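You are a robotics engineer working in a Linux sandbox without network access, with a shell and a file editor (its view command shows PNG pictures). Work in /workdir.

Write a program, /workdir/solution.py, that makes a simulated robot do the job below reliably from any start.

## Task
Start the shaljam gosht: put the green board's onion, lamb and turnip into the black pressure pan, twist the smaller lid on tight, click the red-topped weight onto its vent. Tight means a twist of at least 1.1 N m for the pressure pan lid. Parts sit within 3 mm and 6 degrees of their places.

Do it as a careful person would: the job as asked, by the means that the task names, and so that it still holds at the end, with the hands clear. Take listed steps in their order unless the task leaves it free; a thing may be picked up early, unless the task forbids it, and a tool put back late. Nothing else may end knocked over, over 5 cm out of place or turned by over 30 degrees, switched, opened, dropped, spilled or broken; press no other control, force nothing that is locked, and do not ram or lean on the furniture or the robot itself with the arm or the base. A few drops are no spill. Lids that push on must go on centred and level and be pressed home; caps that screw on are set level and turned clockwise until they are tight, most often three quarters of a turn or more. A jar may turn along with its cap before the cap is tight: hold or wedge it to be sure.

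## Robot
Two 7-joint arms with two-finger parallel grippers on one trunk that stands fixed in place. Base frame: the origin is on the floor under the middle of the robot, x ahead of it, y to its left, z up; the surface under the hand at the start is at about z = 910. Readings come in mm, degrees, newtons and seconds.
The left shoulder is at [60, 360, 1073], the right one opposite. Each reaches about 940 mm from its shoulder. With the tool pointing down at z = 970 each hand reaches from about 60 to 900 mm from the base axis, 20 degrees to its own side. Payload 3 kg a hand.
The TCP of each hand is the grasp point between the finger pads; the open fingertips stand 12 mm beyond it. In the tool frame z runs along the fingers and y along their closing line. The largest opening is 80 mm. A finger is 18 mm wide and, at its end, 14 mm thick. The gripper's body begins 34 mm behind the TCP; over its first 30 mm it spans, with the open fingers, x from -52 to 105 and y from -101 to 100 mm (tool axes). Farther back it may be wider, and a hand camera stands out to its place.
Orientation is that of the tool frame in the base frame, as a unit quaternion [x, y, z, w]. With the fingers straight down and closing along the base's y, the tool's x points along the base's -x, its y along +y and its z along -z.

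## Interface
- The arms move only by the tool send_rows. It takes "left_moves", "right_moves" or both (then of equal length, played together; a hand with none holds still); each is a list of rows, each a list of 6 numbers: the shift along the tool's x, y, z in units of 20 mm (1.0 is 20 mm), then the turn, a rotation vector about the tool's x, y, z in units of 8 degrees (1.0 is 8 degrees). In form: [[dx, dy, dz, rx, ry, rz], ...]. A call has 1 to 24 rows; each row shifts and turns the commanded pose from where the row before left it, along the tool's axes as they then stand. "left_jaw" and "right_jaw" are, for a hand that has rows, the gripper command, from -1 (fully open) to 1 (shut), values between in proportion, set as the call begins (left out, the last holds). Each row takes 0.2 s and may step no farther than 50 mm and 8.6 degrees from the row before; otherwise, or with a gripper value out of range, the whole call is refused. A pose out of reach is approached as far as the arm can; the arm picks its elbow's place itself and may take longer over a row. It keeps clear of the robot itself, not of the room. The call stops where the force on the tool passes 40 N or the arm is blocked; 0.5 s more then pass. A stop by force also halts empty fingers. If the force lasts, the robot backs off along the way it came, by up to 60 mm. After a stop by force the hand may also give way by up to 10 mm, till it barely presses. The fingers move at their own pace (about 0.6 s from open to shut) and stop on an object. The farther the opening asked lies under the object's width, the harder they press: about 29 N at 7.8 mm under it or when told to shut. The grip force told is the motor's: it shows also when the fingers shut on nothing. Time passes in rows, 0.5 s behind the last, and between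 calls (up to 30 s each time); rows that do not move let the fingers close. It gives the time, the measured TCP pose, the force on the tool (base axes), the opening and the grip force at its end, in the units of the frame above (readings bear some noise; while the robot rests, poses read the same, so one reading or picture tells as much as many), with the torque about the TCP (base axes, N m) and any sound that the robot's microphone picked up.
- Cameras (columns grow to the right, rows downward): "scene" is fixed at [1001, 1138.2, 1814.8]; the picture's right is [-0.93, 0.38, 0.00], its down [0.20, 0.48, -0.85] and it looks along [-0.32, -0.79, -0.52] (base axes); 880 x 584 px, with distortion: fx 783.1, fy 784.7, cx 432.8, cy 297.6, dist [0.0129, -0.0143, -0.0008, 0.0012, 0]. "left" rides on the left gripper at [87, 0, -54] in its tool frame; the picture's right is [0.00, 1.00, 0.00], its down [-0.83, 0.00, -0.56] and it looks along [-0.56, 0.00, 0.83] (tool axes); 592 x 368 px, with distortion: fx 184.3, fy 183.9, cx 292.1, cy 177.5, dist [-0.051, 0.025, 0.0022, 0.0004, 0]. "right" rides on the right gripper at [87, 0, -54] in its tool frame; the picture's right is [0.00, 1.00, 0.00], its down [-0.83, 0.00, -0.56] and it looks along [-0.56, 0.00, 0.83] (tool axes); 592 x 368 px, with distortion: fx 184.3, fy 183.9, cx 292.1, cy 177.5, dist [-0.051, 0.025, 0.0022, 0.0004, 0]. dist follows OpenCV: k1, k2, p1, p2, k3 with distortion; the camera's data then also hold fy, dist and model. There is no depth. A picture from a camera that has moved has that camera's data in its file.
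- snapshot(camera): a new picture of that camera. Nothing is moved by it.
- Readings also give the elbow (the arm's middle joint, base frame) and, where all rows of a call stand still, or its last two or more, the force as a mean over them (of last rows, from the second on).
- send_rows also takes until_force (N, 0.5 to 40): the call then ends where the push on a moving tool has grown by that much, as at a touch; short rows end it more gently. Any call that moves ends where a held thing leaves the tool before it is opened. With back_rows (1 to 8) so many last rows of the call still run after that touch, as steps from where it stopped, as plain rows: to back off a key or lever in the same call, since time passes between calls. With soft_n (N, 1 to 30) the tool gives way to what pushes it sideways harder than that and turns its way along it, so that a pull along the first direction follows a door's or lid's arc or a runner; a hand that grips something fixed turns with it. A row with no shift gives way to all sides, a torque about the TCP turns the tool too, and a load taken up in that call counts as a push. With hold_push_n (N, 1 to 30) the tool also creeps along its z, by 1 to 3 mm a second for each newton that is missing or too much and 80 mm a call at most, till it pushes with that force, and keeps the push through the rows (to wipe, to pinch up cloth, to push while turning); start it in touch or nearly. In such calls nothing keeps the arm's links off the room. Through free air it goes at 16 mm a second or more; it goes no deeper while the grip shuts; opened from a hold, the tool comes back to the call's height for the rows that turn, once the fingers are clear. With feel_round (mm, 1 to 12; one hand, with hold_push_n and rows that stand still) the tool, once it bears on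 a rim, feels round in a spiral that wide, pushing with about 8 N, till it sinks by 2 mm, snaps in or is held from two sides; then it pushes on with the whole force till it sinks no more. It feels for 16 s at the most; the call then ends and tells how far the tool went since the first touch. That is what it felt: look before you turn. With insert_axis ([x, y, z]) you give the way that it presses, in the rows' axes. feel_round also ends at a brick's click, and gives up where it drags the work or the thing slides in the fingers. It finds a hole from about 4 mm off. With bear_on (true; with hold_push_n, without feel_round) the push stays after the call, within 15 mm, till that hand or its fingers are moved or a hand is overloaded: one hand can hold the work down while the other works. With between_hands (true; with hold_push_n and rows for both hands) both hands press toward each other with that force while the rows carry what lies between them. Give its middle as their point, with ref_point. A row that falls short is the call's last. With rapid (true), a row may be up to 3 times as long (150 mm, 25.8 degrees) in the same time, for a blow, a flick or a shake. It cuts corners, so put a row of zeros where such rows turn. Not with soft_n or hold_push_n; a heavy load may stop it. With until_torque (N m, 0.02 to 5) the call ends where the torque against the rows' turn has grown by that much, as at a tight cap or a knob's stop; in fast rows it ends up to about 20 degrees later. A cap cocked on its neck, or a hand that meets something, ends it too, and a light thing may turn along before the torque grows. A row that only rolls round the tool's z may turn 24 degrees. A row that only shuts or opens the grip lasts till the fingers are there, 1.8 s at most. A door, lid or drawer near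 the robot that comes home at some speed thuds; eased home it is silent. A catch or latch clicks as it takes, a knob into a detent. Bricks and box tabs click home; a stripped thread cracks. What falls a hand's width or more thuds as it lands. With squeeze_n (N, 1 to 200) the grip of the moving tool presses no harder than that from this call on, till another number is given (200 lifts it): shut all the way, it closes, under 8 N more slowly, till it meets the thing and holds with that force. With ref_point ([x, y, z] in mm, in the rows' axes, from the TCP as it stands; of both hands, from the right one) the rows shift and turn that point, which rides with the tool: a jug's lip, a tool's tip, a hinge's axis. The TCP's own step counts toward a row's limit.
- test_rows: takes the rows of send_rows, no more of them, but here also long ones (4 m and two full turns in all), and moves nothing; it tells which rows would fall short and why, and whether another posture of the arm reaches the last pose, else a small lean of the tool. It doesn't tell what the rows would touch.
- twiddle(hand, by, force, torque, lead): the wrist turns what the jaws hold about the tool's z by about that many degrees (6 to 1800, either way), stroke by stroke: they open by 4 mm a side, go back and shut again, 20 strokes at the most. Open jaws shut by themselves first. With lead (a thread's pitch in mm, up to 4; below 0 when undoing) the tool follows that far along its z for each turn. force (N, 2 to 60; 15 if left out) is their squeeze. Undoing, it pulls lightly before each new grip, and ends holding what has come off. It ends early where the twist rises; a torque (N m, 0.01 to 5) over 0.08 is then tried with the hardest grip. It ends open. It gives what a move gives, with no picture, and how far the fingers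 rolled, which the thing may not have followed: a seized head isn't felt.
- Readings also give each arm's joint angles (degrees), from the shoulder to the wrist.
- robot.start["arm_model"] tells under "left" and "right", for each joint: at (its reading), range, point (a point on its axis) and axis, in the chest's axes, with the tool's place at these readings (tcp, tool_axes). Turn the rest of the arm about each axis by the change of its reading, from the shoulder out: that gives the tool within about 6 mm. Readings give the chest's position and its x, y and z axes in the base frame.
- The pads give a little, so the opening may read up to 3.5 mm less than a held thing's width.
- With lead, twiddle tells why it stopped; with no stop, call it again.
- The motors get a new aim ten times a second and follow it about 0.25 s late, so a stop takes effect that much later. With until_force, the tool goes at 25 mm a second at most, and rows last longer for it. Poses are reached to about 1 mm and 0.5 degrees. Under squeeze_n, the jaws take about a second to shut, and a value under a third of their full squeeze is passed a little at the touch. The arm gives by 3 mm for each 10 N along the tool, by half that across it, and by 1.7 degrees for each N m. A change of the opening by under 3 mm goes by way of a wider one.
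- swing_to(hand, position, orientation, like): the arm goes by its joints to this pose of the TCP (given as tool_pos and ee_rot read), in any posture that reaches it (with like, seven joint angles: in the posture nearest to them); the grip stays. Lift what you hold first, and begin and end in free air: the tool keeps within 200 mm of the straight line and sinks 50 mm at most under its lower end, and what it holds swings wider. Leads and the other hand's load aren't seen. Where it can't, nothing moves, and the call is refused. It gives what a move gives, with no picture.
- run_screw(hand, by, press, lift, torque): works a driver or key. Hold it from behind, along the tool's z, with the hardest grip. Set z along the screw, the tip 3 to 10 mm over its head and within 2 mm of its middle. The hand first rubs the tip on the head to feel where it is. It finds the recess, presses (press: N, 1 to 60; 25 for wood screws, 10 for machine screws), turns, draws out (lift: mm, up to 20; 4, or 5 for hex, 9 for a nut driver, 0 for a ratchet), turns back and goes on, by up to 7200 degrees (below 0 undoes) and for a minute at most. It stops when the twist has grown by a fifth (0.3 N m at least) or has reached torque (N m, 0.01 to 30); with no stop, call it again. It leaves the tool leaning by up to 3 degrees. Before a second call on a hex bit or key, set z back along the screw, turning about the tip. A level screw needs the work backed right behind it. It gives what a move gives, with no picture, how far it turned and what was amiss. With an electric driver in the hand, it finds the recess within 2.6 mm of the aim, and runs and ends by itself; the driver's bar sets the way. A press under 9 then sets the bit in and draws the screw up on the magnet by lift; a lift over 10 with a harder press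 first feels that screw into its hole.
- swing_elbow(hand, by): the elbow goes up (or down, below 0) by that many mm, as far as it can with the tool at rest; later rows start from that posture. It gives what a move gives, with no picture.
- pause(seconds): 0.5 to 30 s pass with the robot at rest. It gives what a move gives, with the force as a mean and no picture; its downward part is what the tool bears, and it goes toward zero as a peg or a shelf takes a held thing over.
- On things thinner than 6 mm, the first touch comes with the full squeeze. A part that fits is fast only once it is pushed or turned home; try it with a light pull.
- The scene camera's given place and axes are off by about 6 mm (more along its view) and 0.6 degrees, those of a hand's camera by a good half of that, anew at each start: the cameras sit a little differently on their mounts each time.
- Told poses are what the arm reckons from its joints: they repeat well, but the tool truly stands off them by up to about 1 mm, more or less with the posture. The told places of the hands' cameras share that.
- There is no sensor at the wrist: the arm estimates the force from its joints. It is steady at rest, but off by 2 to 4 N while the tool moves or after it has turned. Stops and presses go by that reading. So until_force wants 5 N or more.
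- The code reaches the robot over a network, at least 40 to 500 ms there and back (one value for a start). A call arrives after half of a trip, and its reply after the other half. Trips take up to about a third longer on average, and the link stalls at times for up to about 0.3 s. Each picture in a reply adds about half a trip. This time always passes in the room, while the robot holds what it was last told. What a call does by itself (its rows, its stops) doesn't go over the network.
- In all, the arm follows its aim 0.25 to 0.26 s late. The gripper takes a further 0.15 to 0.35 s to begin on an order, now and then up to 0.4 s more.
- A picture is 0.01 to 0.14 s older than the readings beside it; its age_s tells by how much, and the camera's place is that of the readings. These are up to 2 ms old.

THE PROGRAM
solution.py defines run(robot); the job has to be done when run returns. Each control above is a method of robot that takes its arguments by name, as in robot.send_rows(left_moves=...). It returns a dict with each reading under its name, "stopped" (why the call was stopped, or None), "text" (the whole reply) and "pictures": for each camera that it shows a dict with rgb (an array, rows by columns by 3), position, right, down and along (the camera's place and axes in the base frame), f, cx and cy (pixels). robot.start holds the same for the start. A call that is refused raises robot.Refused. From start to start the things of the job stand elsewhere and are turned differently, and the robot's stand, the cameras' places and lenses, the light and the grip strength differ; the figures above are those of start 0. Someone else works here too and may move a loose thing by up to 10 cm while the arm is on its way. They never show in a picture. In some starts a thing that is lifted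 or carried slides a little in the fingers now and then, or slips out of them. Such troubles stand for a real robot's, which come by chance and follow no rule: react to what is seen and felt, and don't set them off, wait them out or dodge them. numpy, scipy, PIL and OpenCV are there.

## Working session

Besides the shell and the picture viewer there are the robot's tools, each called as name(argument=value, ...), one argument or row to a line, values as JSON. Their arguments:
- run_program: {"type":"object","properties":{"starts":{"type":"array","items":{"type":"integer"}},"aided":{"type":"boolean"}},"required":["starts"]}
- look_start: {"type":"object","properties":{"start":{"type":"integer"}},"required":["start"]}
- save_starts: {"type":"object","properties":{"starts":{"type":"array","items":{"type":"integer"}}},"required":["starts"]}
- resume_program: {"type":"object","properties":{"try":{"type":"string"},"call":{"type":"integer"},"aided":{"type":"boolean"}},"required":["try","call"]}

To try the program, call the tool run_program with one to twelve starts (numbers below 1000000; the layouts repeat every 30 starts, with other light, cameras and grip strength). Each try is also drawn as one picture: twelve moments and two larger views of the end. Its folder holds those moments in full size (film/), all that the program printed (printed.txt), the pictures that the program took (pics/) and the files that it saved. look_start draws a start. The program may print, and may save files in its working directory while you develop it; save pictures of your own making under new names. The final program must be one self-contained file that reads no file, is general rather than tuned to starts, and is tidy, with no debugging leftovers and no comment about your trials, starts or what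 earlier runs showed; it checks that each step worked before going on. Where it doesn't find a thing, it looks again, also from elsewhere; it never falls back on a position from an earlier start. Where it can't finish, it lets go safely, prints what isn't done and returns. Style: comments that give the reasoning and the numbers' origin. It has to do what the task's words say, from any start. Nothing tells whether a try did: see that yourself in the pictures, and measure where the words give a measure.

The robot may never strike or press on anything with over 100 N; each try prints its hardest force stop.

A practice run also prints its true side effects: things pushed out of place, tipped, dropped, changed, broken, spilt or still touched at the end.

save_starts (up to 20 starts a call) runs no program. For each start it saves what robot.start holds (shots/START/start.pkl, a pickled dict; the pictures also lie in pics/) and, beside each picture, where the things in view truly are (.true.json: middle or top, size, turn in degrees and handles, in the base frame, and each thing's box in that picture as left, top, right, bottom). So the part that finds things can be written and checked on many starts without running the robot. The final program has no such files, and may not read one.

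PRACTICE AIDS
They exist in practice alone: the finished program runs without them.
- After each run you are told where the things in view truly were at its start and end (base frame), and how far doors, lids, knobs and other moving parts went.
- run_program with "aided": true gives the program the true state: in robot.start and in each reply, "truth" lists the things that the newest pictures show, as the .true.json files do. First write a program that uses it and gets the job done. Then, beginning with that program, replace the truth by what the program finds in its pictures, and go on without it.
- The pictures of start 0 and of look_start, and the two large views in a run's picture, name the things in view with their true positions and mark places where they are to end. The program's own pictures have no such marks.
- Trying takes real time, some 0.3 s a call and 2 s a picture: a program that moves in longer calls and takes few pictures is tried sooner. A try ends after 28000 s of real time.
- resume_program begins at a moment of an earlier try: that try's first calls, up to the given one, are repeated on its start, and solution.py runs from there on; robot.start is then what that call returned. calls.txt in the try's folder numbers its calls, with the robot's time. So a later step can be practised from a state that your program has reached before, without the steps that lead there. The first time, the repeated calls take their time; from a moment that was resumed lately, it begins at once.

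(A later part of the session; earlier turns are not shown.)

```bash
cd /workdir && cat src/a_head.py src/b_see.py
```

```text
"""Start the shaljam gosht: fill the pressure pan, twist its lid tight, click the weight on.

The left hand moves the food and then steadies the pan; the right hand works the lid and the
weight. Everything is found with the two hand cameras. Lengths are in mm and angles in degrees,
in the base frame. Sizes of things were measured on the things themselves.
"""
import itertools
from dataclasses import dataclass

import cv2
import numpy as np
from scipy import ndimage
from scipy.optimize import least_squares
from scipy.spatial.transform import Rotation

COUNTER = 910.0
BOARD_TOP = COUNTER + 9
BOARD_SIZE = (200, 280)
PAN_TOP = COUNTER + 95
PAN_INNER, PAN_OUTER = 88.5, 93.0       # radii of the bright rim, the outer one over its lugs
PAN_EDGES = [(86.0, 1), (93.0, -1)]     # the rim as it shows from afar: brighter, then darker
EAR_TOP = COUNTER + 72                  # the ears are the pan's two side handles
EAR_REACH, EAR_WIDTH = 122.0, 52.0
BOWL_TOP, BOWL_RADIUS = COUNTER + 68, 74.0
LID_RADIUS = 99.0
LID_EDGE, LID_PLUG, LID_TOP = 12.0, 25.0, 54.0  # heights over the lid's lower edge
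BAR_LENGTH, BAR_WIDTH = 80.0, 21.0      # the lid's black grip
VENT_OFFSET = 55.0                      # square to the bar; a brass plug lies opposite
LID_GRIP = 44.0                         # TCP height at which the fingertips just clear the dome
LID_SEAT = PAN_TOP - 11                 # the lid's lower edge when it is on the pan
VENT_TOP, VENT_SEAT = LID_SEAT + 43, LID_SEAT + 27
WEIGHT_HEIGHT, CAP_RADIUS = 33.0, 11.0

CAMERA = np.array([87.0, 0.0, -54.0])   # in the tool frame
WORKSPACE = ((200, -700), (920, 600))   # what the arms reach of the counter
CLEAR = PAN_TOP + 40                    # a TCP this high carries a piece over the rim


class Mishap(Exception):
    """One attempt went wrong; the step may be tried again after a fresh look."""


class Failed(Exception):
    """A step cannot be finished."""


def unit(angle):
    angle = np.radians(angle)
    return np.stack([np.cos(angle), np.sin(angle)], -1)


def bearing(vector):
    return float(np.degrees(np.arctan2(vector[1], vector[0])))


def wrap(angle, period=360):
    return (angle + period / 2) % period - period / 2


def length(vectors):
    return np.linalg.norm(vectors, axis=-1)


def at_height(xy, z):
    xy = np.asarray(xy, float)[..., :2]
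    return np.concatenate([xy, np.full(xy.shape[:-1] + (1,), z)], -1)


def grid(low, high, step):
    """Places on a map whose rows run along x and whose columns run along y."""
    axes = [np.arange(a, b + step / 2, step) for a, b in zip(low, high)]
    return np.stack(np.meshgrid(*axes, indexing="ij"), -1)


def grid_about(centre, half, step):
    return grid(centre[:2] - half, centre[:2] + half, step)


def blur(image, sigma):
    return cv2.GaussianBlur(image, (0, 0), sigma)


def vertex(before, peak, after):
    """Where a parabola through three samples peaks, in samples from the middle one."""
    return (before - after) / np.minimum(2 * (before - 2 * peak + after), -1e-9)


@dataclass
class Block:
    """An upright rounded box on the counter; with no half sizes it is a cylinder."""
    centre: np.ndarray
    top: float
    radius: float = 0.0
    half: tuple = (0.0, 0.0)
    yaw: float = 0.0
    wall: float = np.inf    # thickness, if it is hollow

    def gap(self, points):
        """Level distance from the block's side, below zero inside."""
        axes = unit([self.yaw, self.yaw + 90])
        out = np.abs((points[..., :2] - self.centre) @ axes.T) - self.half
        return length(np.maximum(out, 0)) + np.minimum(out.max(-1), 0) - self.radius

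    def clearance(self, points):
        gap = self.gap(points)
        return np.maximum(np.maximum(gap, -gap - self.wall), points[..., 2] - self.top)


# ---------------------------------------------------------------- seeing

class View:
    """A hand camera's picture, with colours scaled so that the gripper's grey reads 1."""

    def __init__(self, picture, grey, mount):
        self.picture = picture
        self.rgb = (picture["rgb"] / grey).astype(np.float32)
        self.light = self.rgb.mean(2)
        # The offset keeps the grain in dark parts from counting as contrast.
        self.log = np.log(self.light + 0.13)
        self.matrix = np.array([[picture["f"], 0, picture["cx"]],
                                [0, picture.get("fy", picture["f"]), picture["cy"]], [0, 0, 1.0]])
        self.dist = np.array(picture.get("dist", np.zeros(5)), float)
        self.remount(mount)

    def remount(self, mount):
        """Correct the told place by a shift and a small turn, both in the camera's axes."""
        axes = np.array([self.picture[k] for k in ("right", "down", "along")], float)
        self.position = np.array(self.picture["position"], float) + mount[:3] @ axes
        self.axes = Rotation.from_rotvec(mount[3:], degrees=True).as_matrix() @ axes

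    def project(self, points):
        local = (np.asarray(points, float) - self.position) @ self.axes.T
        x, y = (np.clip(local[..., i] / np.maximum(local[..., 2], 1), -3, 3) for i in (0, 1))
        k1, k2, p1, p2, k3 = self.dist
        r2 = x * x + y * y
        gain = 1 + r2 * (k1 + r2 * (k2 + r2 * k3))
        bent = np.stack([x * gain + 2 * p1 * x * y + p2 * (r2 + 2 * x * x),
                         y * gain + 2 * p2 * x * y + p1 * (r2 + 2 * y * y)], -1)
        return bent * np.diag(self.matrix)[:2] + self.matrix[:2, 2]

    def rays(self, pixels):
        flat = cv2.undistortPointsIter(np.array(pixels, float).reshape(-1, 1, 2), self.matrix,
                                       self.dist, None, None, (3, 50, 1e-6)).reshape(-1, 2)
        return at_height(flat, 1.0) @ self.axes

    def on_plane(self, pixels, z):
        rays = self.rays(pixels)
        return self.position[:2] + rays[:, :2] * (z - self.position[2]) / rays[:, 2:]

    def sample(self, image, points):
        """The image's values at a 2-D array of points, and which of the points are in view."""
        u, v = np.moveaxis(self.project(points).astype(np.float32), -1, 0)
        # The fingertips begin 0.3 focal lengths under the optical axis.
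        last_row = self.matrix[1, 2] + 0.26 * self.matrix[1, 1]
        seen = (u > 1) & (u < image.shape[1] - 2) & (v > 1) & (v < last_row)
        return cv2.remap(image, u, v, cv2.INTER_LINEAR, borderMode=cv2.BORDER_REPLICATE), seen

    def colours(self, places, z):
        return self.sample(self.rgb, at_height(places, z))

    def hidden(self, places, z, block):
        """Which places lie behind a cylinder: the sight line meets it below its top."""
        way = (self.position[:2] - places) * (block.top - z) / (self.position[2] - z)
        share = ((block.centre - places) * way).sum(-1) / ((way * way).sum(-1) + 1e-9)
        return block.gap(places + way * np.clip(share, 0, 1)[..., None]) < 3


# Colour classes go by ratios, which shade leaves alone. Green over red is about 1.6 on the board,
# 1.0 on onion and turnip, 0.5 on lamb and 0.35 on the weight's cap; the counter reads about 0.25.

def is_green(rgb):
    r, g, b = np.moveaxis(rgb, -1, 0)
    return (g > 1.3 * r) & (g > 1.25 * b) & (g > 0.3)


def is_pale(rgb):
    r, g, b = np.moveaxis(rgb, -1, 0)
    return (r > 0.42) & (g > 0.85 * r) & (g < 1.25 * r) & ((b < 0.92 * g) | (g > 1.25))


def is_red(rgb):
    r, g, b = np.moveaxis(rgb, -1, 0)
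    return (r > 0.25) & (g < 0.72 * r) & (b < 0.75 * r) & (b > 0.6 * g)


def match_speckle(first, second, places, reach):
    """Pairs of map places at which two maps of the counter show the same 29-cell patch."""
    (a, usable_a), (b, usable_b) = first, second
    half, step = 14, places[1, 0, 0] - places[0, 0, 0]
    wide = half + reach
    usable = cv2.erode((usable_a & usable_b).astype(np.uint8), np.ones((2 * half + 1,) * 2))
    pairs = []
    for i, j in itertools.product(*(range(wide, n - wide, 10) for n in a.shape)):
        patch = a[i - half:i + half + 1, j - half:j + half + 1]
        if not usable[i, j] or np.abs(patch).max() > 0.25:  # strong edges belong to things
            continue
        fit = cv2.matchTemplate(b[i - wide:i + wide + 1, j - wide:j + wide + 1], patch,
                                cv2.TM_CCOEFF_NORMED)
        m, n = np.unravel_index(fit.argmax(), fit.shape)
        if fit[m, n] > 0.5 and 0 < min(m, n) and max(m, n) < 2 * reach:
            shift = np.array([m + vertex(*fit[m - 1:m + 2, n]), n + vertex(*fit[m, n - 1:n + 2])])
            pairs.append((places[i, j], places[i, j] + (shift - reach) * step))
    return np.array(pairs)


def calibrate(views, places):
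    """The camera's mounting error: the one that makes the counter's speckle agree in all views."""
    mount = np.zeros(6)
    for reach in (16, 4):  # map cells to search: first the whole error, then what is left of it
        maps = []
        for view in views:
            log, seen = view.sample(view.log, at_height(places, COUNTER))
            rgb = blur(view.colours(places, COUNTER)[0], 2)
            steep = length(places - view.position[:2]) < 1.25 * (view.position[2] - COUNTER)
            stone = (rgb.max(2) < 0.6) & ~is_green(rgb)
            maps.append((blur(log, 1) - blur(log, 4), seen & steep & stone))
        matches = []
        for (a, map_a), (b, map_b) in itertools.combinations(zip(views, maps), 2):
            pairs = match_speckle(map_a, map_b, places, reach)
            if len(pairs):
                points = at_height(pairs, COUNTER)
                matches.append((a, a.project(points[:, 0]), b, b.project(points[:, 1])))
        if sum(len(match[1]) for match in matches) < 40:
            return None

        def misfit(trial):
            for view in views:
                view.remount(trial)
            gaps = [(a.on_plane(in_a, COUNTER) - b.on_plane(in_b, COUNTER)).ravel()
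                    for a, in_a, b, in_b in matches]
            return np.concatenate(gaps + [trial / [10, 10, 10, 1, 1, 1]])

        mount = least_squares(misfit, mount, loss="soft_l1", f_scale=0.5).x
        mount = least_squares(misfit, mount, loss="cauchy", f_scale=0.4).x
        misfit(mount)
    return mount


def find_ring(views, z, edges):
    """The middle of the best level ring at height z, and its score from 0 to 1.

    edges lists (radius, sign), the sign being +1 where the picture gets brighter outward.
    Only the gradient's direction counts, so that one glaring arc cannot outvote a whole ring.
    """
    step = 2.5
    places = grid(*WORKSPACE, step)
    offsets = grid_about(np.zeros(2), 130, step)
    radii = length(offsets) + 1e-9
    ring = sum(sign * np.exp(-((radii - radius) / step) ** 2) for radius, sign in edges)
    ring = (ring / np.abs(ring).sum()).astype(np.float32)
    votes, weight = 0, 0
    for view in views:
        log, seen = view.sample(view.log, at_height(places, z))
        slope = np.stack(np.gradient(blur(log, 1)), -1)
        slope *= (seen / (length(slope) + 0.03))[..., None]
        votes += sum(cv2.filter2D(slope[..., i], -1, ring * offsets[..., i] / radii,
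                                  borderType=cv2.BORDER_CONSTANT) for i in (0, 1))
        weight += cv2.filter2D(seen.astype(np.float32), -1, np.abs(ring))
    score = votes / np.maximum(weight, min(len(views), 1.5))
    return places[np.unravel_index(score.argmax(), score.shape)], float(score.max())


def trace_edge(view, points, normals, reach):
    """How far along each normal the picture brightens most, and whether that is a clear edge."""
    step = 0.4
    offsets = np.arange(-reach, reach + step / 2, step)
    light, seen = view.sample(view.light, points[:, None] + normals[:, None] * offsets[:, None])
    slope = ndimage.gaussian_filter1d(light, 1.5, axis=1, order=1)
    best = slope[:, 1:-1].argmax(1) + 1
    before, peak, after = (slope[np.arange(len(best)), best + i] for i in (-1, 0, 1))
    clear = seen.all(1) & (peak > 0.008) & (peak >= np.maximum(before, after))
    return offsets[best] + step * np.clip(vertex(before, peak, after), -1, 1), clear


def fit_ring(view, centre, z, radius, sign, reaches=(7, 3)):
    """Refine a level circle. Returns its middle, its radius and the share of it that was seen."""
    spokes = unit(np.arange(0, 360, 2))
    for reach in reaches:
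        shift, clear = trace_edge(view, at_height(centre + radius * spokes, z),
                                  at_height(sign * spokes, 0), reach)
        if clear.sum() < 30:
            return centre, radius, 0.0
        edge = (centre + (radius + sign * shift)[:, None] * spokes)[clear]
        fit = least_squares(lambda p: length(edge - p[:2]) - p[2], [*centre, radius],
                            loss="cauchy", f_scale=reach / 7)
        centre, radius = fit.x[:2], fit.x[2]
    return centre, radius, (np.abs(fit.fun) < 1).sum() / len(spokes)


def find_board(views):
    """The green rectangle of the board's size, or None."""
    step = 2.0
    places = grid(*WORKSPACE, step)
    green, looks = 0, 0
    for view in views:
        rgb, seen = view.colours(places, BOARD_TOP)
        green, looks = green + (is_green(rgb) & seen), looks + seen
    labels, count = ndimage.label(ndimage.binary_opening(green > 0.5 * looks, np.ones((4, 4))))
    if not count:
        return None
    cells = places[labels == np.bincount(labels.ravel())[1:].argmax() + 1]
    centre, size, yaw = cv2.minAreaRect(cells.astype(np.float32))
    if np.abs(np.sort(size) - BOARD_SIZE).max() > 40:
        return None
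    return Block(np.array(centre), BOARD_TOP, half=(size[0] / 2, size[1] / 2), yaw=yaw)


def find_ears(views, pan):
    """Bearing of the pan's left ear: where the outline of two ears fits the edges best."""
    side = np.linspace(PAN_OUTER + 4, EAR_REACH - 4, 10)
    end = np.linspace(-20, 20, 10)
    outline = np.concatenate([np.c_[side, np.full(10, s * EAR_WIDTH / 2)] for s in (1, -1)]
                             + [np.c_[np.full(10, EAR_REACH), end]])
    normals = np.repeat([[0, 1], [0, -1], [1, 0]], 10, axis=0)
    angles = np.arange(0, 360, 0.5)
    axes = np.stack([unit(angles), unit(angles + 90)], 1)
    score = 0
    for view in views:
        (inside, seen), (outside, _) = (
            view.sample(view.log, at_height(pan + (outline + s * normals) @ axes, EAR_TOP - 3))
            for s in (-1.5, 1.5))
        seen &= ~view.hidden(pan + outline @ axes, EAR_TOP, Block(pan, PAN_TOP, PAN_OUTER + 2))
        contrast = (np.clip(outside - inside, -0.1, 0.1) * seen).reshape(-1, 3, 10)
        score += np.abs(contrast.mean(2)).sum(1)
    score = ndimage.gaussian_filter1d(score.reshape(2, -1).sum(0), 2, mode="wrap")
    return angles[score.argmax()]


def find_vent_bearing(view, centre, base):
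    """Bearing of the vent from the lid's middle, seen from straight above; None if no bar shows."""
    angles = np.arange(0, 180, 2.0)
    along = np.r_[-34:-18:3, 19:35:3]
    spine = centre + unit(angles)[:, None] * along[:, None]
    darkness = view.sample(view.log, at_height(spine, base + LID_TOP))[0].mean(1)
    if np.median(darkness) - darkness.min() < 0.25:
        return None
    bar = angles[ndimage.gaussian_filter1d(darkness, 5, mode="wrap").argmin()]

    # The bar's two long edges give its direction to a fraction of a degree.
    along = np.tile(np.linspace(-32, 32, 33), 2)
    side = np.repeat([1.0, -1.0], 33)
    for reach in (6, 3):
        normals = side[:, None] * unit(bar + 90)
        edges = centre + along[:, None] * unit(bar) + normals * BAR_WIDTH / 2
        shift, clear = trace_edge(view, at_height(edges, base + LID_TOP - 3),
                                  at_height(normals, 0), reach)
        if clear.sum() < 25:
            return None
        fit = least_squares(lambda p: (p[0] * along + p[1] + side * (p[2] - shift))[clear],
                            np.zeros(3), loss="soft_l1", f_scale=0.3)
        bar += np.degrees(fit.x[0])

    # The steel vent hardly shows on the steel lid, but the brass plug opposite it does.
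    def brass(angle):
        rgb = view.colours(grid_about(centre + VENT_OFFSET * unit(angle), 10, 1), base + LID_PLUG)[0]
        yellow = blur((rgb[..., 0] - rgb[..., 2]) / (rgb[..., 0] + rgb[..., 2] + 0.1), 1.5)
        return yellow[6:-6, 6:-6].max() - np.median(yellow)

    plug = max((bar + 90, bar - 90), key=brass)
    return wrap(plug + 180) if brass(plug) > 0.06 else None


@dataclass(eq=False)
class Lump:
    """A small pale or red thing on the counter."""
    cells: np.ndarray   # the places that it covers
    area: float
    rgb: np.ndarray

    @property
    def centre(self):
        return self.cells.mean(0)

    @property
    def red(self):
        return bool(is_red(self.rgb))

    @property
    def whiteness(self):
        return self.rgb[2] / self.rgb[1]

    @property
    def block(self):
        return Block(self.centre, BOARD_TOP + 28, 19)  # half the diagonal of a 27 mm cube

    def width(self, angle):
        return np.ptp(self.cells @ unit(angle))


def find_lumps(views, tall):
    """Pale and red things, by carving: a place is filled only if nearly every view shows it so.

    That removes the lamps' glare, which wanders from view to view, and the floor beyond the
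    counter's edge. 19 mm over the counter the cut passes through pieces both on and off the board.
    """
    step, z = 2.0, COUNTER + 19
    places = grid(*WORKSPACE, step)
    looks, filled, bare, colours = 0, 0, False, []
    for view in views:
        rgb, seen = view.colours(places, z)
        seen &= length(places - view.position[:2]) < 1.3 * (view.position[2] - z)
        for block in tall:
            seen &= ~view.hidden(places, z, block)
        food = ndimage.binary_closing(is_red(rgb) | is_pale(rgb), iterations=2)
        looks, filled = looks + seen, filled + (ndimage.binary_dilation(food) & seen)
        bare = bare | (seen & ~food & (is_green(rgb) | (rgb.max(2) < 0.42)))
        colours.append((view.colours(places, z + 8)[0], seen))
    solid = ndimage.binary_opening((looks >= 2) & (filled >= 0.85 * looks), np.ones((4, 4)))
    labels, count = ndimage.label(solid)
    lumps = []
    for label in range(1, count + 1):
        cells = labels == label
        area = cells.sum() * step ** 2
        away = ndimage.distance_transform_edt(~cells) * step
        # Patches of steel and crockery are pale too, but have no bare board or counter round them.
        if 120 < area < 3000 and bare[(away > 5) & (away < 14)].mean() > 0.3:
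            core = ndimage.binary_erosion(cells)
            rgb = np.median(np.concatenate([top[seen & core] for top, seen in colours]), 0)
            lumps.append(Lump(places[cells], area, rgb))
    return lumps


def outline(view, lump):
    """The lump as a close view from straight above shows it, or None if it is not there."""
    step = 0.8
    places = grid_about(lump.centre, 44, step)
    rgb = blur(view.colours(places, COUNTER + 28)[0], 0.8)
    if lump.red:
        mask = is_red(rgb)
    else:
        mask = is_pale(rgb) & ((rgb[..., 2] < (lump.whiteness + 0.08) * rgb[..., 1])
                               | (rgb[..., 1] > 1.25))
    mask = ndimage.binary_fill_holes(ndimage.binary_closing(mask, iterations=3))
    # Glare or floor that adjoins the thing is cut off where the carved shape ends.
    carved = length(places[:, :, None] - lump.cells[::2]).min(2) < 3
    for allowed in (mask, mask & carved):
        labels, _ = ndimage.label(ndimage.binary_opening(allowed, iterations=5))
        votes = np.bincount(labels[carved], minlength=2)[1:]
        if votes.max() * step ** 2 < 0.3 * lump.area:
            return None
        cells = places[labels == votes.argmax() + 1]
        area = len(cells) * step ** 2
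        if area < 1200 and area > 0.95 * cv2.contourArea(cv2.convexHull(cells.astype(np.float32))):
            break
    return Lump(cells, area, lump.rgb)
```

```bash
cd /workdir && cat src/c_move.py
```

```text
# ---------------------------------------------------------------- moving

@dataclass
class Pose:
    """A TCP pose. At yaw 0 the camera is on the robot's side and the jaws close along y.

    The pitch turns the tool about the jaws' closing line: at 34 the camera looks straight down,
    and below 0 the hand leans over toward its camera's side. The yaw is not wrapped, so that the
    wrist goes the way round that its joint allows.
    """
    position: np.ndarray
    yaw: float
    pitch: float = 0.0

    @property
    def rotation(self):
        return Rotation.from_euler("ZY", [self.yaw, 180 + self.pitch], degrees=True)

    def at(self, z):
        return Pose(at_height(self.position, z), self.yaw, self.pitch)

    def shifted(self, shift):
        return Pose(self.position + shift, self.yaw, self.pitch)

    def raised(self, by):
        return self.at(self.position[2] + by)

    def toward(self, other, share):
        return Pose(self.position + share * (other.position - self.position),
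                    self.yaw + share * (other.yaw - self.yaw),
                    self.pitch + share * (other.pitch - self.pitch))

    def clearance(self, shape, blocks):
        points = self.position + self.rotation.apply(shape)
        return min((block.clearance(points).min() for block in blocks), default=np.inf)


def corners(xs, ys, zs):
    return np.array(list(itertools.product(xs, ys, zs)), float)


# The hand's outline in the tool frame: palm, its wider back, the box on its front, the camera.
BODY = np.concatenate([corners((-20, 20), np.linspace(-104, 104, 15), (-36, -70)),
                       corners((-31, 31), np.linspace(-104, 104, 9), (-105,)),
                       corners((-52,), (-16, 0, 16), (-51, -70, -88)),
                       corners((78, 111), (-14, 14), (-66,)), corners((98,), (-14, 14), (-50,))])


def fingers(opening):
    """Fingertips and the knuckles, which stand 27 mm out from the pads, in the tool frame."""
    half = opening / 2
    one = np.concatenate([corners((-9, 0, 9), (half, half + 7, half + 14), (12,)),
                          corners((-11, 11), (half + 27,), (-22,))])
    return np.concatenate([one, one * [1, -1, 1]])


class Link:
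    """The robot's controls, its newest readings and the sounds that it has heard."""

    def __init__(self, robot):
        self.robot, self.readings, self.sounds = robot, robot.start, []

    def call(self, control, **arguments):
        try:
            reply = getattr(self.robot, control)(**arguments)
        except self.robot.Refused as refusal:
            raise Mishap(f"{control} was refused: {refusal}") from refusal
        if "left_tool_pos" in reply:
            self.readings = reply
        if reply.get("heard"):
            self.sounds.append(str(reply["heard"]))
        return reply


class Arm:
    STILL = [0.0] * 6

    def __init__(self, link, side):
        self.link, self.side = link, side
        start = link.robot.start
        self.shoulder = np.add(start["chest position"], start["arm_model"][side]["point"][0])
        self.yaw = 0.0
        self.mount = None
        # The palm fills the picture's last rows and serves as a grey card.
        palm = start["pictures"][side]["rgb"][-6:, 250:340]
        self.grey = np.median(palm.reshape(-1, 3), 0)

    def reading(self, name):
        return np.array(self.link.readings[f"{self.side}_{name}"], float)

    @property
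    def opening(self):
        return float(self.reading("opening"))

    @property
    def pose(self):
        x, y, z = Rotation.from_quat(self.reading("ee_rot")).as_matrix().T
        return Pose(self.reading("tool_pos"), self.yaw + wrap(bearing(y) - 90 - self.yaw),
                    bearing([-z[2], x[2]]))

    def yaw_range(self, place):
        """The yaws that the last joint (-209 to 119, mirrored on the left) allows, less a margin."""
        heading = bearing(place[:2] - self.shoulder[:2])
        return heading + np.array([-194, 104] if self.side == "left" else [-104, 194])

    def strain(self, pose):
        """How far the wrist would lie outside the shell round the shoulder that it reaches with ease.

        The wrist lies 207 mm behind the TCP and 88 mm to the side; the elbow's range keeps it
        between 213 and 719 mm from the shoulder.
        """
        axis = pose.rotation.apply([0, 0, 1])
        arm = pose.position - 207 * axis - self.shoulder
        span = np.hypot(length(np.cross(arm, axis)) - 88, arm @ axis)
        least, most = self.yaw_range(self.shoulder + arm)
        return max(0, span - 695, 225 - span, least - pose.yaw, pose.yaw - most)

    def rows(self, poses, step, swing=7.5):
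        rows, start = [], self.pose
        position, rotation = start.position, Rotation.from_quat(self.reading("ee_rot"))
        for goal in poses:
            turn = np.hypot(goal.yaw - start.yaw, goal.pitch - start.pitch)
            count = int(max(length(goal.position - start.position) / step, turn / swing)) + 1
            for i in range(1, count + 1):
                pose = start.toward(goal, i / count)
                shift = rotation.inv().apply(pose.position - position)
                twist = (rotation.inv() * pose.rotation).as_rotvec(degrees=True)
                rows.append(np.r_[shift / 20, twist / 8].tolist())
                position, rotation = pose.position, pose.rotation
            start = goal
        return rows

    def send(self, rows, opening=None, **options):
        """Play rows; returns why they were stopped, or None."""
        if opening is not None:
            options[f"{self.side}_jaw"] = float(np.clip(1 - opening / 40, -1, 1))
        for first in range(0, len(rows), 24):
            part = rows[first:first + 24]
            wrist = self.reading("joint angles")[6]
            reply = self.link.call("send_rows", **{f"{self.side}_moves": part}, **options)
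            # The last joint's travel tells which way round the hand went.
            self.yaw += (self.reading("joint angles")[6] - wrist) * (1 if self.side == "left" else -1)
            self.yaw = self.pose.yaw
            if reply["stopped"]:
                return reply["stopped"]
        return None

    def move(self, *poses, opening=None, step=45.0, within=10.0):
        """Go through free air."""
        stopped = self.send(self.rows(poses, step) + [self.STILL], opening)
        if stopped:
            raise Mishap(stopped)
        if length(self.pose.position - poses[-1].position) > within:
            raise Mishap(f"the {self.side} hand fell short of its aim")

    def settle(self, pose):
        """Take out the millimetre or two that a long move leaves."""
        for _ in range(3):
            if length(self.pose.position - pose.position) > 0.5:
                self.move(pose)

    def touch(self, pose, force, step=5.0):
        """Go slowly toward the pose until something pushes back; tells whether it did."""
        return self.send(self.rows([pose], step), until_force=force) is not None

    def grip(self, opening):
        self.send([self.STILL], opening)

    def reaches(self, *poses):
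        rows = self.rows(poses, 150, 30)
        return "every row is in reach" in self.link.call("test_rows", **{f"{self.side}_moves": rows})["text"]

    def snapshot(self):
        picture = self.link.call("snapshot", camera=self.side)["pictures"][self.side]
        return self.view(picture)

    def view(self, picture):
        return View(picture, self.grey, np.zeros(6) if self.mount is None else self.mount)

    def look(self, place, z, yaw, pitch=20.0):
        """Take a picture with the camera over the place, at the nearest yaw that is in reach.

        At pitch 20 the part of the picture that the fingers leave free is centred on the place.
        """
        poses = [Pose(at_height(place, z), angle, pitch) for angle in np.arange(*self.yaw_range(place), 5.0)]
        poses = [pose.shifted(-pose.rotation.apply(CAMERA)) for pose in poses]
        # The picture carries the camera's true place, so falling a little short does no harm.
        self.travel(min(poses, key=lambda pose: 10 * self.strain(pose) + abs(pose.yaw - yaw)), within=80)
        return self.snapshot()

    def travel(self, *poses, **options):
        """Go to the first pose by way of a height that clears the pan, then on to the others."""
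        here, first = self.pose, poses[0]
        over = [pose.at(CLEAR) for pose in (here, first) if pose.position[2] < CLEAR - 3]
        self.move(*over, *poses, **options)

    def park(self):
        self.travel(Pose(at_height(self.shoulder[:2] * [1, 1.15] + [400, 0], COUNTER + 300), 0.0))


def plan_grasps(arm, centre, width, heights, low, tall):
    """Grasps on a small thing, best first, as (pose, opening).

    width(angle) is the thing's width along a closing line. The narrowest line meets its flat
    faces, so it is preferred; the hand leans only where it would otherwise meet something tall.
    heights lists what the fingertips may come down to, the best first.
    """
    ground = Block(centre, BOARD_TOP, 500)
    options = []
    for yaw in np.arange(*arm.yaw_range(centre), 4.0):
        across = width(yaw + 90)
        for pitch, (rank, tips) in itertools.product((0, -12, 12, -24, 24, -34), enumerate(heights)):
            depth = np.dot([12, 9], unit(abs(pitch)))  # the fingertip's lowest corner
            pose = Pose(at_height(centre, tips + depth), yaw, pitch)
            room = pose.clearance(BODY, tall + low)
            if room < 4 or pose.clearance(BODY, [ground]) < 0 or arm.strain(pose) > 0:
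                continue
            for play in (18, 10):
                gap = pose.clearance(fingers(across + play), tall + low)
                cost = (across + 0.12 * abs(pitch) + 2 * rank + 0.15 * (18 - play) + 0.008 * abs(yaw)
                        + 0.4 * max(12 - room, 0) + 3 * max(2.5 - gap, 0))
                if gap > -6:
                    options.append((cost, pose, across + play))
    return [option[1:] for option in sorted(options, key=lambda option: option[0])]


def plan_drop(arm, pan, slot):
    """The lowest pose from which a piece can be let go at the slot without touching the pan.

    The palm is longer than the pan is wide and stops 8 mm over the rim, which leaves the piece a
    fall of about 5 cm. For a far pan the hand leans toward the shoulder and stays a little higher.
    """
    wall = [Block(pan, PAN_TOP, PAN_OUTER, wall=7)]
    hand, now = np.concatenate([BODY, fingers(44), fingers(44) + [0, 0, -12]]), arm.pose.yaw
    for place in (slot, (slot + pan) / 2, pan + 45 * unit(bearing(arm.shoulder[:2] - pan))):
        poses = [Pose(at_height(place, PAN_TOP - depth), yaw, pitch) for depth, yaw, pitch in
                 itertools.product((28, 20, 12, 4), np.arange(*arm.yaw_range(place), 10.0),
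                                   (0, -10, 10, -20, 20, 30))]
        poses.sort(key=lambda pose: pose.position[2] + 0.1 * abs(pose.yaw - now) + 0.3 * abs(pose.pitch))
        for pose in poses:
            if not arm.strain(pose.at(CLEAR)) and pose.clearance(hand, wall) >= 7:
                return pose
    raise Failed("the pan is out of reach")
```

```bash
cd /workdir && cat src/d_job.py src/dev.py mk.sh ed.py lg.py t4.py
```

```text
# ---------------------------------------------------------------- the job

class Cook:
    def __init__(self, robot):
        self.link = Link(robot)
        self.left, self.right = Arm(self.link, "left"), Arm(self.link, "right")
        self.board = self.bowl = self.pan = self.ear = self.lid = self.weight = None
        self.pieces, self.onion_limit, self.delivered = [], None, 0
        self.ignored = []

    # ------------------------------------------------------------ looking round

    def tall(self):
        blocks = [Block(self.pan, PAN_TOP, PAN_OUTER),
                  Block(self.pan, EAR_TOP, half=(EAR_REACH, EAR_WIDTH / 2), yaw=self.ear)]
        return blocks + ([self.bowl] if self.bowl else [])

    def overview(self):
        """Find the big things from high up, from further places if one of them is missing."""
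        views = []
        for x, y in ((480, 230), (600, 130), (400, 330)):
            views += [self.left.look(np.array([x, y]), COUNTER + 450, 0, 13),
                      self.right.look(np.array([x, y - 460]), COUNTER + 450, 0, 13)]
            self.board = find_board(views)
            self.pan, pan_score = find_ring(views, PAN_TOP, PAN_EDGES)
            self.lid, lid_score = find_ring(views, COUNTER + LID_EDGE, [(LID_RADIUS, -1)])
            print("DBG overview", self.board, self.pan, pan_score, self.lid, lid_score)
            if self.board and pan_score > 0.3 and lid_score > 0.5:
                return views
        raise Mishap("the board, the pan and the lid were not all found")

    def circle(self, arm, centre, stations, stone):
        """Pictures from all sides of a place; the first such round also calibrates the camera."""
        views = [arm.look(centre + [x, y], COUNTER + height, yaw, pitch)
                 for x, y, height, yaw, pitch in stations]
        if arm.mount is None:
            arm.mount = calibrate(views, grid(centre + stone[0], centre + stone[1], 1.25))
            print("DBG mount", arm.mount)
        if arm.mount is None:
            raise Mishap(f"the {arm.side} camera could not be calibrated")
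        return views

    def survey(self):
        distant = self.overview()
        views = self.circle(self.right, (self.pan + self.lid) / 2,
                            [(-60, 200, 320, -60, 10), (-170, 40, 290, 0, 0), (20, 0, 210, 0, 20),
                             (0, -200, 260, 90, 0), (110, 30, 290, 175, 0)], ([-180, -330], [130, 300]))
        self.right.park()
        views += self.circle(self.left, self.board.centre,
                             [(0, -150, 270, 85, 0), (-150, -30, 270, 0, 0), (-40, -150, 300, 0, 20),
                              (0, 130, 270, -90, 0), (130, -30, 270, -175, 0)], ([-170, -300], [300, 170]))
        self.pan, score = find_ring(views, PAN_TOP, PAN_EDGES)
        self.pan = fit_ring(views[0], self.pan, PAN_TOP, PAN_INNER, 1)[0]
        self.ear = find_ears(views, self.pan)
        bowl, bowl_score = find_ring(distant + views, BOWL_TOP, [(BOWL_RADIUS, -1)])
        self.bowl = Block(bowl, BOWL_TOP, BOWL_RADIUS + 3) if bowl_score > 0.35 else None
        print("DBG survey", self.pan, score, self.ear, bowl, bowl_score)
        screens = [Block(self.pan + side * 100 * unit(self.ear), EAR_TOP, 32) for side in (1, -1)]
        screens += [block for block in self.tall() if block.radius]
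        lumps = [lump for lump in find_lumps(views, screens)
                 if length(lump.centre - self.lid) > LID_RADIUS
                 and (self.board.gap(lump.centre) < 150 or length(lump.centre - self.pan) < 320)]
        print("DBG lumps", [(lump.centre.round(), lump.area, lump.rgb.round(2)) for lump in lumps])
        # The weight's cap is a purer red than lamb, and half as large.
        caps = [lump for lump in lumps if lump.red and lump.area < 650]
        self.weight = min(caps, key=lambda lump: lump.rgb[1] / lump.rgb[0], default=None)
        self.pieces = [lump for lump in lumps if lump is not self.weight and lump.area > 400
                       and (lump.red or lump.whiteness < 0.9)
                       and all(length(lump.centre - place) > 8 for place in self.ignored)]

    def find_pan(self, arm):
        """Measure the pan from straight above, following it if it has been moved."""
        for height in (220, 330, 220, 330, 220):
            view = arm.look(self.pan, PAN_TOP + height, arm.yaw)
            centre, score = find_ring([view], PAN_TOP, PAN_EDGES)
            centre, radius, share = fit_ring(view, centre, PAN_TOP, PAN_INNER, 1)
            print("DBG pan", centre, score, radius, share)
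            if abs(radius - PAN_INNER) < 2.5 and share > 0.35:
                if length(centre - self.pan) > 5:
                    self.ear = find_ears([view], centre)
                self.pan = centre
                if length(centre - view.position[:2]) < 25:
                    return
        raise Mishap("the pan was not found")

    # ------------------------------------------------------------ the food

    def fill_pan(self):
        """Move pieces until a fresh survey finds none left outside the pan."""
        for _ in range(6):
            self.survey()
            if not self.pieces:
                return
            pale = [piece.whiteness for piece in self.pieces if not piece.red]
            if self.onion_limit is None and pale:
                self.onion_limit = (min(pale) + max(pale)) / 2  # onion is yellower than turnip
            self.pieces.sort(key=lambda piece: 1 if piece.red else 2 * (piece.whiteness > self.onion_limit))
            while self.pieces:
                if self.pick_piece(self.pieces.pop(0)):
                    self.drop_piece()
        raise Failed("pieces keep turning up outside the pan")

    def pick_piece(self, lump):
        arm = self.left
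        piece = outline(arm.look(lump.centre, COUNTER + 210, arm.yaw / 2, 15), lump)
        if piece is None or piece.area < 480:
            self.ignored.append(lump.centre)
            raise Mishap("a piece is not where it was seen")
        low = [other.block for other in self.pieces + [self.weight] if other] + [self.board]
        heights = [BOARD_TOP + 3]
        if self.board.gap(piece.centre) > -3:
            heights.insert(0, COUNTER + 4)
        grasps = plan_grasps(arm, piece.centre, piece.width, heights, low, self.tall())
        grasp = self.take(arm, piece, grasps)
        print("DBG piece", piece.centre, piece.area, lump.area, grasp, piece.width(grasp.yaw + 90), arm.opening)
        if not 15 < arm.opening < 45:
            raise Mishap("the jaws did not close on the piece")

        # Leave the counter's edge before rising far, and go to the pan over the board.
        lifted = grasp.at(BOARD_TOP + 50)
        inward = self.board.centre - piece.centre
        onward = grasp.at(CLEAR).shifted(at_height(inward * min(1, 70 / length(inward)), 0))
        if min(lifted.toward(onward, share).clearance(np.r_[BODY, fingers(40)], self.tall())
               for share in np.linspace(0, 1, 8)) < 10:
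            lifted = grasp.at(CLEAR)
        arm.move(lifted, onward, step=25)
        return True

    def take(self, arm, lump, grasps):
        """Close the jaws on a lump with the best grasp in reach, after a last look at it."""
        for grasp, opening in grasps[:40:2]:
            if arm.reaches(grasp.at(CLEAR), grasp):
                break
        else:
            raise Mishap("no grasp has room")
        arm.travel(grasp.raised(48), opening=opening, step=30)
        rgb = arm.snapshot().colours(grid_about(lump.centre, 5, 1), COUNTER + 24)[0]
        if (is_red(rgb) if lump.red else is_pale(rgb)).mean() < 0.5:
            raise Mishap("the thing was moved while the hand came")
        arm.touch(grasp, 12)
        if arm.pose.position[2] > grasp.position[2] + 3:
            raise Mishap("a finger met something on the way down")
        arm.grip(0)
        return grasp

    def drop_piece(self):
        """Let the piece go low in the pan, each at a place of its own so that no heap grows."""
        arm = self.left
        slot = self.delivered % 12
        radius, angle = (48, 40 * slot) if slot < 9 else (14, 120 * slot)
        for _ in range(3):
            goal = plan_drop(arm, self.pan, self.pan + radius * unit(angle))
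            arm.travel(goal.at(CLEAR), step=30)
            centre, rim, share = fit_ring(arm.snapshot(), self.pan, PAN_TOP, PAN_INNER, 1)
            print("DBG rim", centre - self.pan, rim, share)
            if share > 0.15 and length(centre - self.pan) < 7 and abs(rim - PAN_INNER) < 5:
                break
            self.find_pan(arm)
        else:
            raise Mishap("the pan is not under the hand")
        if arm.opening < 12:
            raise Mishap("the piece slipped out")
        arm.move(goal.raised(30), step=20)
        if arm.touch(goal, 8):
            arm.move(arm.pose.raised(4))
        arm.grip(arm.opening + 12)
        self.delivered += 1
        arm.move(arm.pose.at(CLEAR))

    # ------------------------------------------------------------ the lid

    def find_lid(self, place, base):
        """Middle of the lid whose lower edge is at the base height, and its vent's bearing."""
        for height in (250, 380, 250, 380, 250):
            view = self.right.look(place, base + height, 90)
            centre, score = find_ring([view], base + LID_EDGE, [(LID_RADIUS, -1)])
            centre, radius, share = fit_ring(view, centre, base + LID_EDGE, LID_RADIUS, -1)
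            print("DBG lid", centre, score, radius, share)
            if abs(radius - LID_RADIUS) < 3 and share > 0.5:
                place = centre
                if length(centre - view.position[:2]) < 15:
                    vent = find_vent_bearing(view, centre, base)
                    print("DBG vent", vent)
                    if vent is not None:
                        return centre, vent
        raise Mishap("the lid was not found")

    def hold_pan(self):
        """Grip the left ear, leaning 45 degrees outward to leave room for the lid and right hand."""
        arm = self.left
        for _ in range(3):
            ear = self.pan + (EAR_REACH - 10) * unit(self.ear)
            grasp = Pose(at_height(ear, EAR_TOP - 4), self.ear - 180, -45)
            arm.travel(grasp.shifted(grasp.rotation.apply([0, 0, -95])), opening=80)
            before = self.pan
            self.find_pan(self.right)
            if length(self.pan - before) < 2.5:
                break
        if arm.touch(grasp, 12):
            raise Mishap("a finger met the pan's ear")
        arm.grip(0)
        if abs(arm.opening - EAR_WIDTH) > 5:
            raise Mishap("the jaws did not close on the pan's ear")

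    def release_pan(self):
        self.left.grip(80)
        here = self.left.pose
        self.left.move(here.shifted(here.rotation.apply([0, 0, -70])), step=20)
        self.left.park()

    def close_pan(self):
        arm = self.right
        self.hold_pan()
        self.find_pan(arm)
        self.lid, vent = self.find_lid(self.lid, COUNTER)
        grasp = Pose(at_height(self.lid, COUNTER + LID_GRIP), (vent + 90 + 10) % 180 - 10)
        arm.travel(grasp.raised(45), opening=50)
        arm.settle(grasp.raised(45))
        print("DBG hover", fit_ring(arm.snapshot(), self.lid, COUNTER + LID_EDGE + 3, LID_RADIUS - 2, -1))
        if arm.touch(grasp, 12):
            raise Mishap("a finger met the lid's bar")
        arm.grip(0)
        if abs(arm.opening - BAR_WIDTH) > 4:
            raise Mishap("the jaws did not close on the lid's bar")
        print("DBG held", self.lid_in_hand())
        seat = Pose(at_height(self.pan, LID_SEAT + LID_GRIP), 180)
        arm.move(grasp.at(seat.position[2] + 30), seat.raised(30), step=25)
        arm.settle(seat.raised(20))
        print("DBG held", self.lid_in_hand())
        arm.touch(seat.raised(-5), 8, step=2)
        print("DBG seat", arm.pose.position - seat.position)
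        if arm.pose.position[2] > seat.position[2] + 5:
            raise Failed("the lid does not sit")
        self.twist_lid()
        arm.grip(65)
        arm.move(arm.pose.raised(60))
        self.release_pan()

    def lid_in_hand(self):
        pose = self.right.pose
        centre, radius, share = fit_ring(self.right.snapshot(), pose.position[:2],
                                         pose.position[2] - LID_GRIP + LID_EDGE + 3, LID_RADIUS - 2, -1)
        return unit([pose.yaw, pose.yaw + 90]) @ (centre - pose.position[:2]), radius, share

    def twist_lid(self):
        arm = self.right
        start = arm.pose.yaw
        arm.send([[0, 0, 0, 0, 0, 0.5]] * 14, hold_push_n=8, until_torque=1.0)
        for _ in range(30):
            arm.send([[0, 0, 0, 0, 0, 0.25]] * 2 + [arm.STILL] * 2)
            print("DBG twist", round(start - arm.pose.yaw), arm.reading("torque")[2], arm.opening, arm.reading("force"))
            if arm.reading("torque")[2] > 2.0:
                arm.send([[0, 0, 0, 0, 0, -0.25]] * 3)
                return
        raise Failed("the lid does not get tight")

    # ------------------------------------------------------------ the weight

    def fit_weight(self):
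        arm = self.right
        self.pan, vent = self.find_lid(self.pan, LID_SEAT)
        place = self.pan + VENT_OFFSET * unit(vent)
        cap = outline(arm.look(self.weight.centre, COUNTER + 250, 0, 15), self.weight)
        tall = self.tall() + [Block(self.pan, LID_SEAT + 20, LID_RADIUS)]
        grasps = plan_grasps(arm, cap.centre, lambda angle: 25.0, [COUNTER + 11], [self.board], tall)
        arm.move(grasps[0][0].at(LID_SEAT + 90))
        grasp = self.take(arm, cap, grasps)
        held = arm.pose.position[2] - COUNTER
        print("DBG weight", cap.centre, cap.area, grasp, arm.opening, place)
        arm.snapshot()
        seat = Pose(at_height(place, VENT_SEAT + held), 0 if abs(vent) > 90 else 90, grasp.pitch)
        arm.move(grasp.at(LID_SEAT + 95), seat.at(LID_SEAT + 95), step=25)
        arm.settle(seat.raised(24))
        arm.snapshot()
        arm.touch(seat.raised(-4), 7, step=2)
        print("DBG vent", arm.pose.position - seat.position, self.link.sounds, arm.reading("force"))
        down = seat.rotation.inv().apply([0, 0, -1]).tolist()
        if arm.pose.position[2] > seat.position[2] + 6:
            arm.send([arm.STILL] * 4, hold_push_n=10, feel_round=4, insert_axis=down)
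            print("DBG felt", arm.pose.position - seat.position, self.link.sounds, self.link.readings["stopped"])
        arm.send([arm.STILL] * 6, hold_push_n=10, insert_axis=down)
        print("DBG pressed", arm.pose.position - seat.position, self.link.sounds, arm.reading("force"))
        arm.grip(42)
        arm.move(arm.pose.raised(50), step=15)
        arm.snapshot()
        arm.park()
        print("DBG end", self.link.sounds)

    def attempt(self, step, tries):
        for _ in range(tries):
            try:
                return step()
            except Mishap as mishap:
                print(f"Looking again: {mishap}")
                for arm in (self.right, self.left):
                    arm.grip(max(arm.opening + 12, 40))
                    arm.park()
        raise Failed("too many attempts went wrong")


def run(robot):
    cook = Cook(robot)
    try:
        cook.attempt(cook.fill_pan, 8)
        cook.attempt(cook.close_pan, 3)
        cook.attempt(cook.fit_weight, 1)
    except Failed as failure:
        print(f"Not done: {failure}")


import pickle as _pk, traceback as _tb, builtins as _b
np.set_printoptions(precision=2, suppress=True, linewidth=200, legacy='1.25')
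_out=[]
def print(*a):
    s=' '.join('%.2f'%x if isinstance(x,float) else str(x) for x in a).replace('array','').replace(', dtype=float32','')
    _out.append('[%d] '%len(_Log.log)+s)
    if not s.startswith(('DBG','TEST')): _b.print(_out[-1][:200])
class _Log:
    log=[]
    def __init__(s,r): s.r=r; s.start=r.start; s.Refused=r.Refused
    def __getattr__(s,n):
        def f(**k):
            r=getattr(s.r,n)(**k); s.log.append((n,k,r))
            if r.get('heard') or r.get('stopped'): print('DBG event',r.get('heard'),str(r.get('stopped'))[:110])
            return r
        return f
_run=run
def run(robot):
    _Log.log.clear(); _out.clear()
    L=_Log(robot)
    try: _run(L)
    except Exception: print(_tb.format_exc()[-190:]); _out.append(_tb.format_exc())
    _pk.dump((robot.start,L.log),open('log.pkl','wb')); open('dbg.txt','w').write('\n'.join(_out)+'\n')
cd /workdir; cat src/a_head.py src/b_see.py src/c_move.py src/d_job.py > core.py; cat core.py src/dev.py $1 > solution.py; python -c "import solution"
def sub(f,a,b,c=None):
    """replace a by b; or, with c, the stretch from a up to (not including) b by c"""
    p='/workdir/src/'+f+'.py'; s=open(p).read()
    assert s.count(a)==1,(f,a,s.count(a))
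    if c is None: s=s.replace(a,b)
    else:
        i=s.index(a); j=s.index(b,i+1) if b else len(s); s=s[:i]+c+s[j:]
    open(p,'w').write(s)
import pickle,glob,sys,numpy as np,cv2
from sheet import sheet
np.set_printoptions(precision=2,suppress=True,linewidth=200,legacy='1.25')
def load(n):
    d=glob.glob(f'/workdir/runs/{n}')[0]; st,log=pickle.load(open(d+'/log.pkl','rb')); return st,[None]+log
def pic(e): return list(e[2]['pictures'].values())[0]
def brief(log,a,b):
    for i in range(a,min(b+1,len(log))):
        n,k,r=log[i]
        h='left' if 'left_moves' in k else 'right'
        print(i,n,{x:(len(y) if 'moves' in x else y) for x,y in k.items()},*( [r[h+'_tool_pos'],'F',r[h+'_force'],'o',r[h+'_opening']] if h+'_tool_pos' in r else []),[l for l in r['text'].split('\n') if not l.startswith(('left_','right_','left j','right j','chest','clock','taken','stops'))])
from lg import *
import core
class Stop(Exception): pass
class Fake:
    class Refused(Exception): pass
    def __init__(s,n): s.start,s.log=load(n); s.i=0
    def __getattr__(s,n):
        def f(**k):
            if n!='snapshot':
                j=s.i+1
                while s.log[j+1][0]!='snapshot': j+=1
                return s.log[j][2]
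            s.i+=1
            while s.log[s.i][0]!='snapshot': s.i+=1
            return s.log[s.i][2]
        return f
if __name__=='__main__':
    core.Arm.travel=lambda *a,**k:None
    c=core.Cook(Fake(sys.argv[1])); c.survey(); print(len(c.pieces))
```

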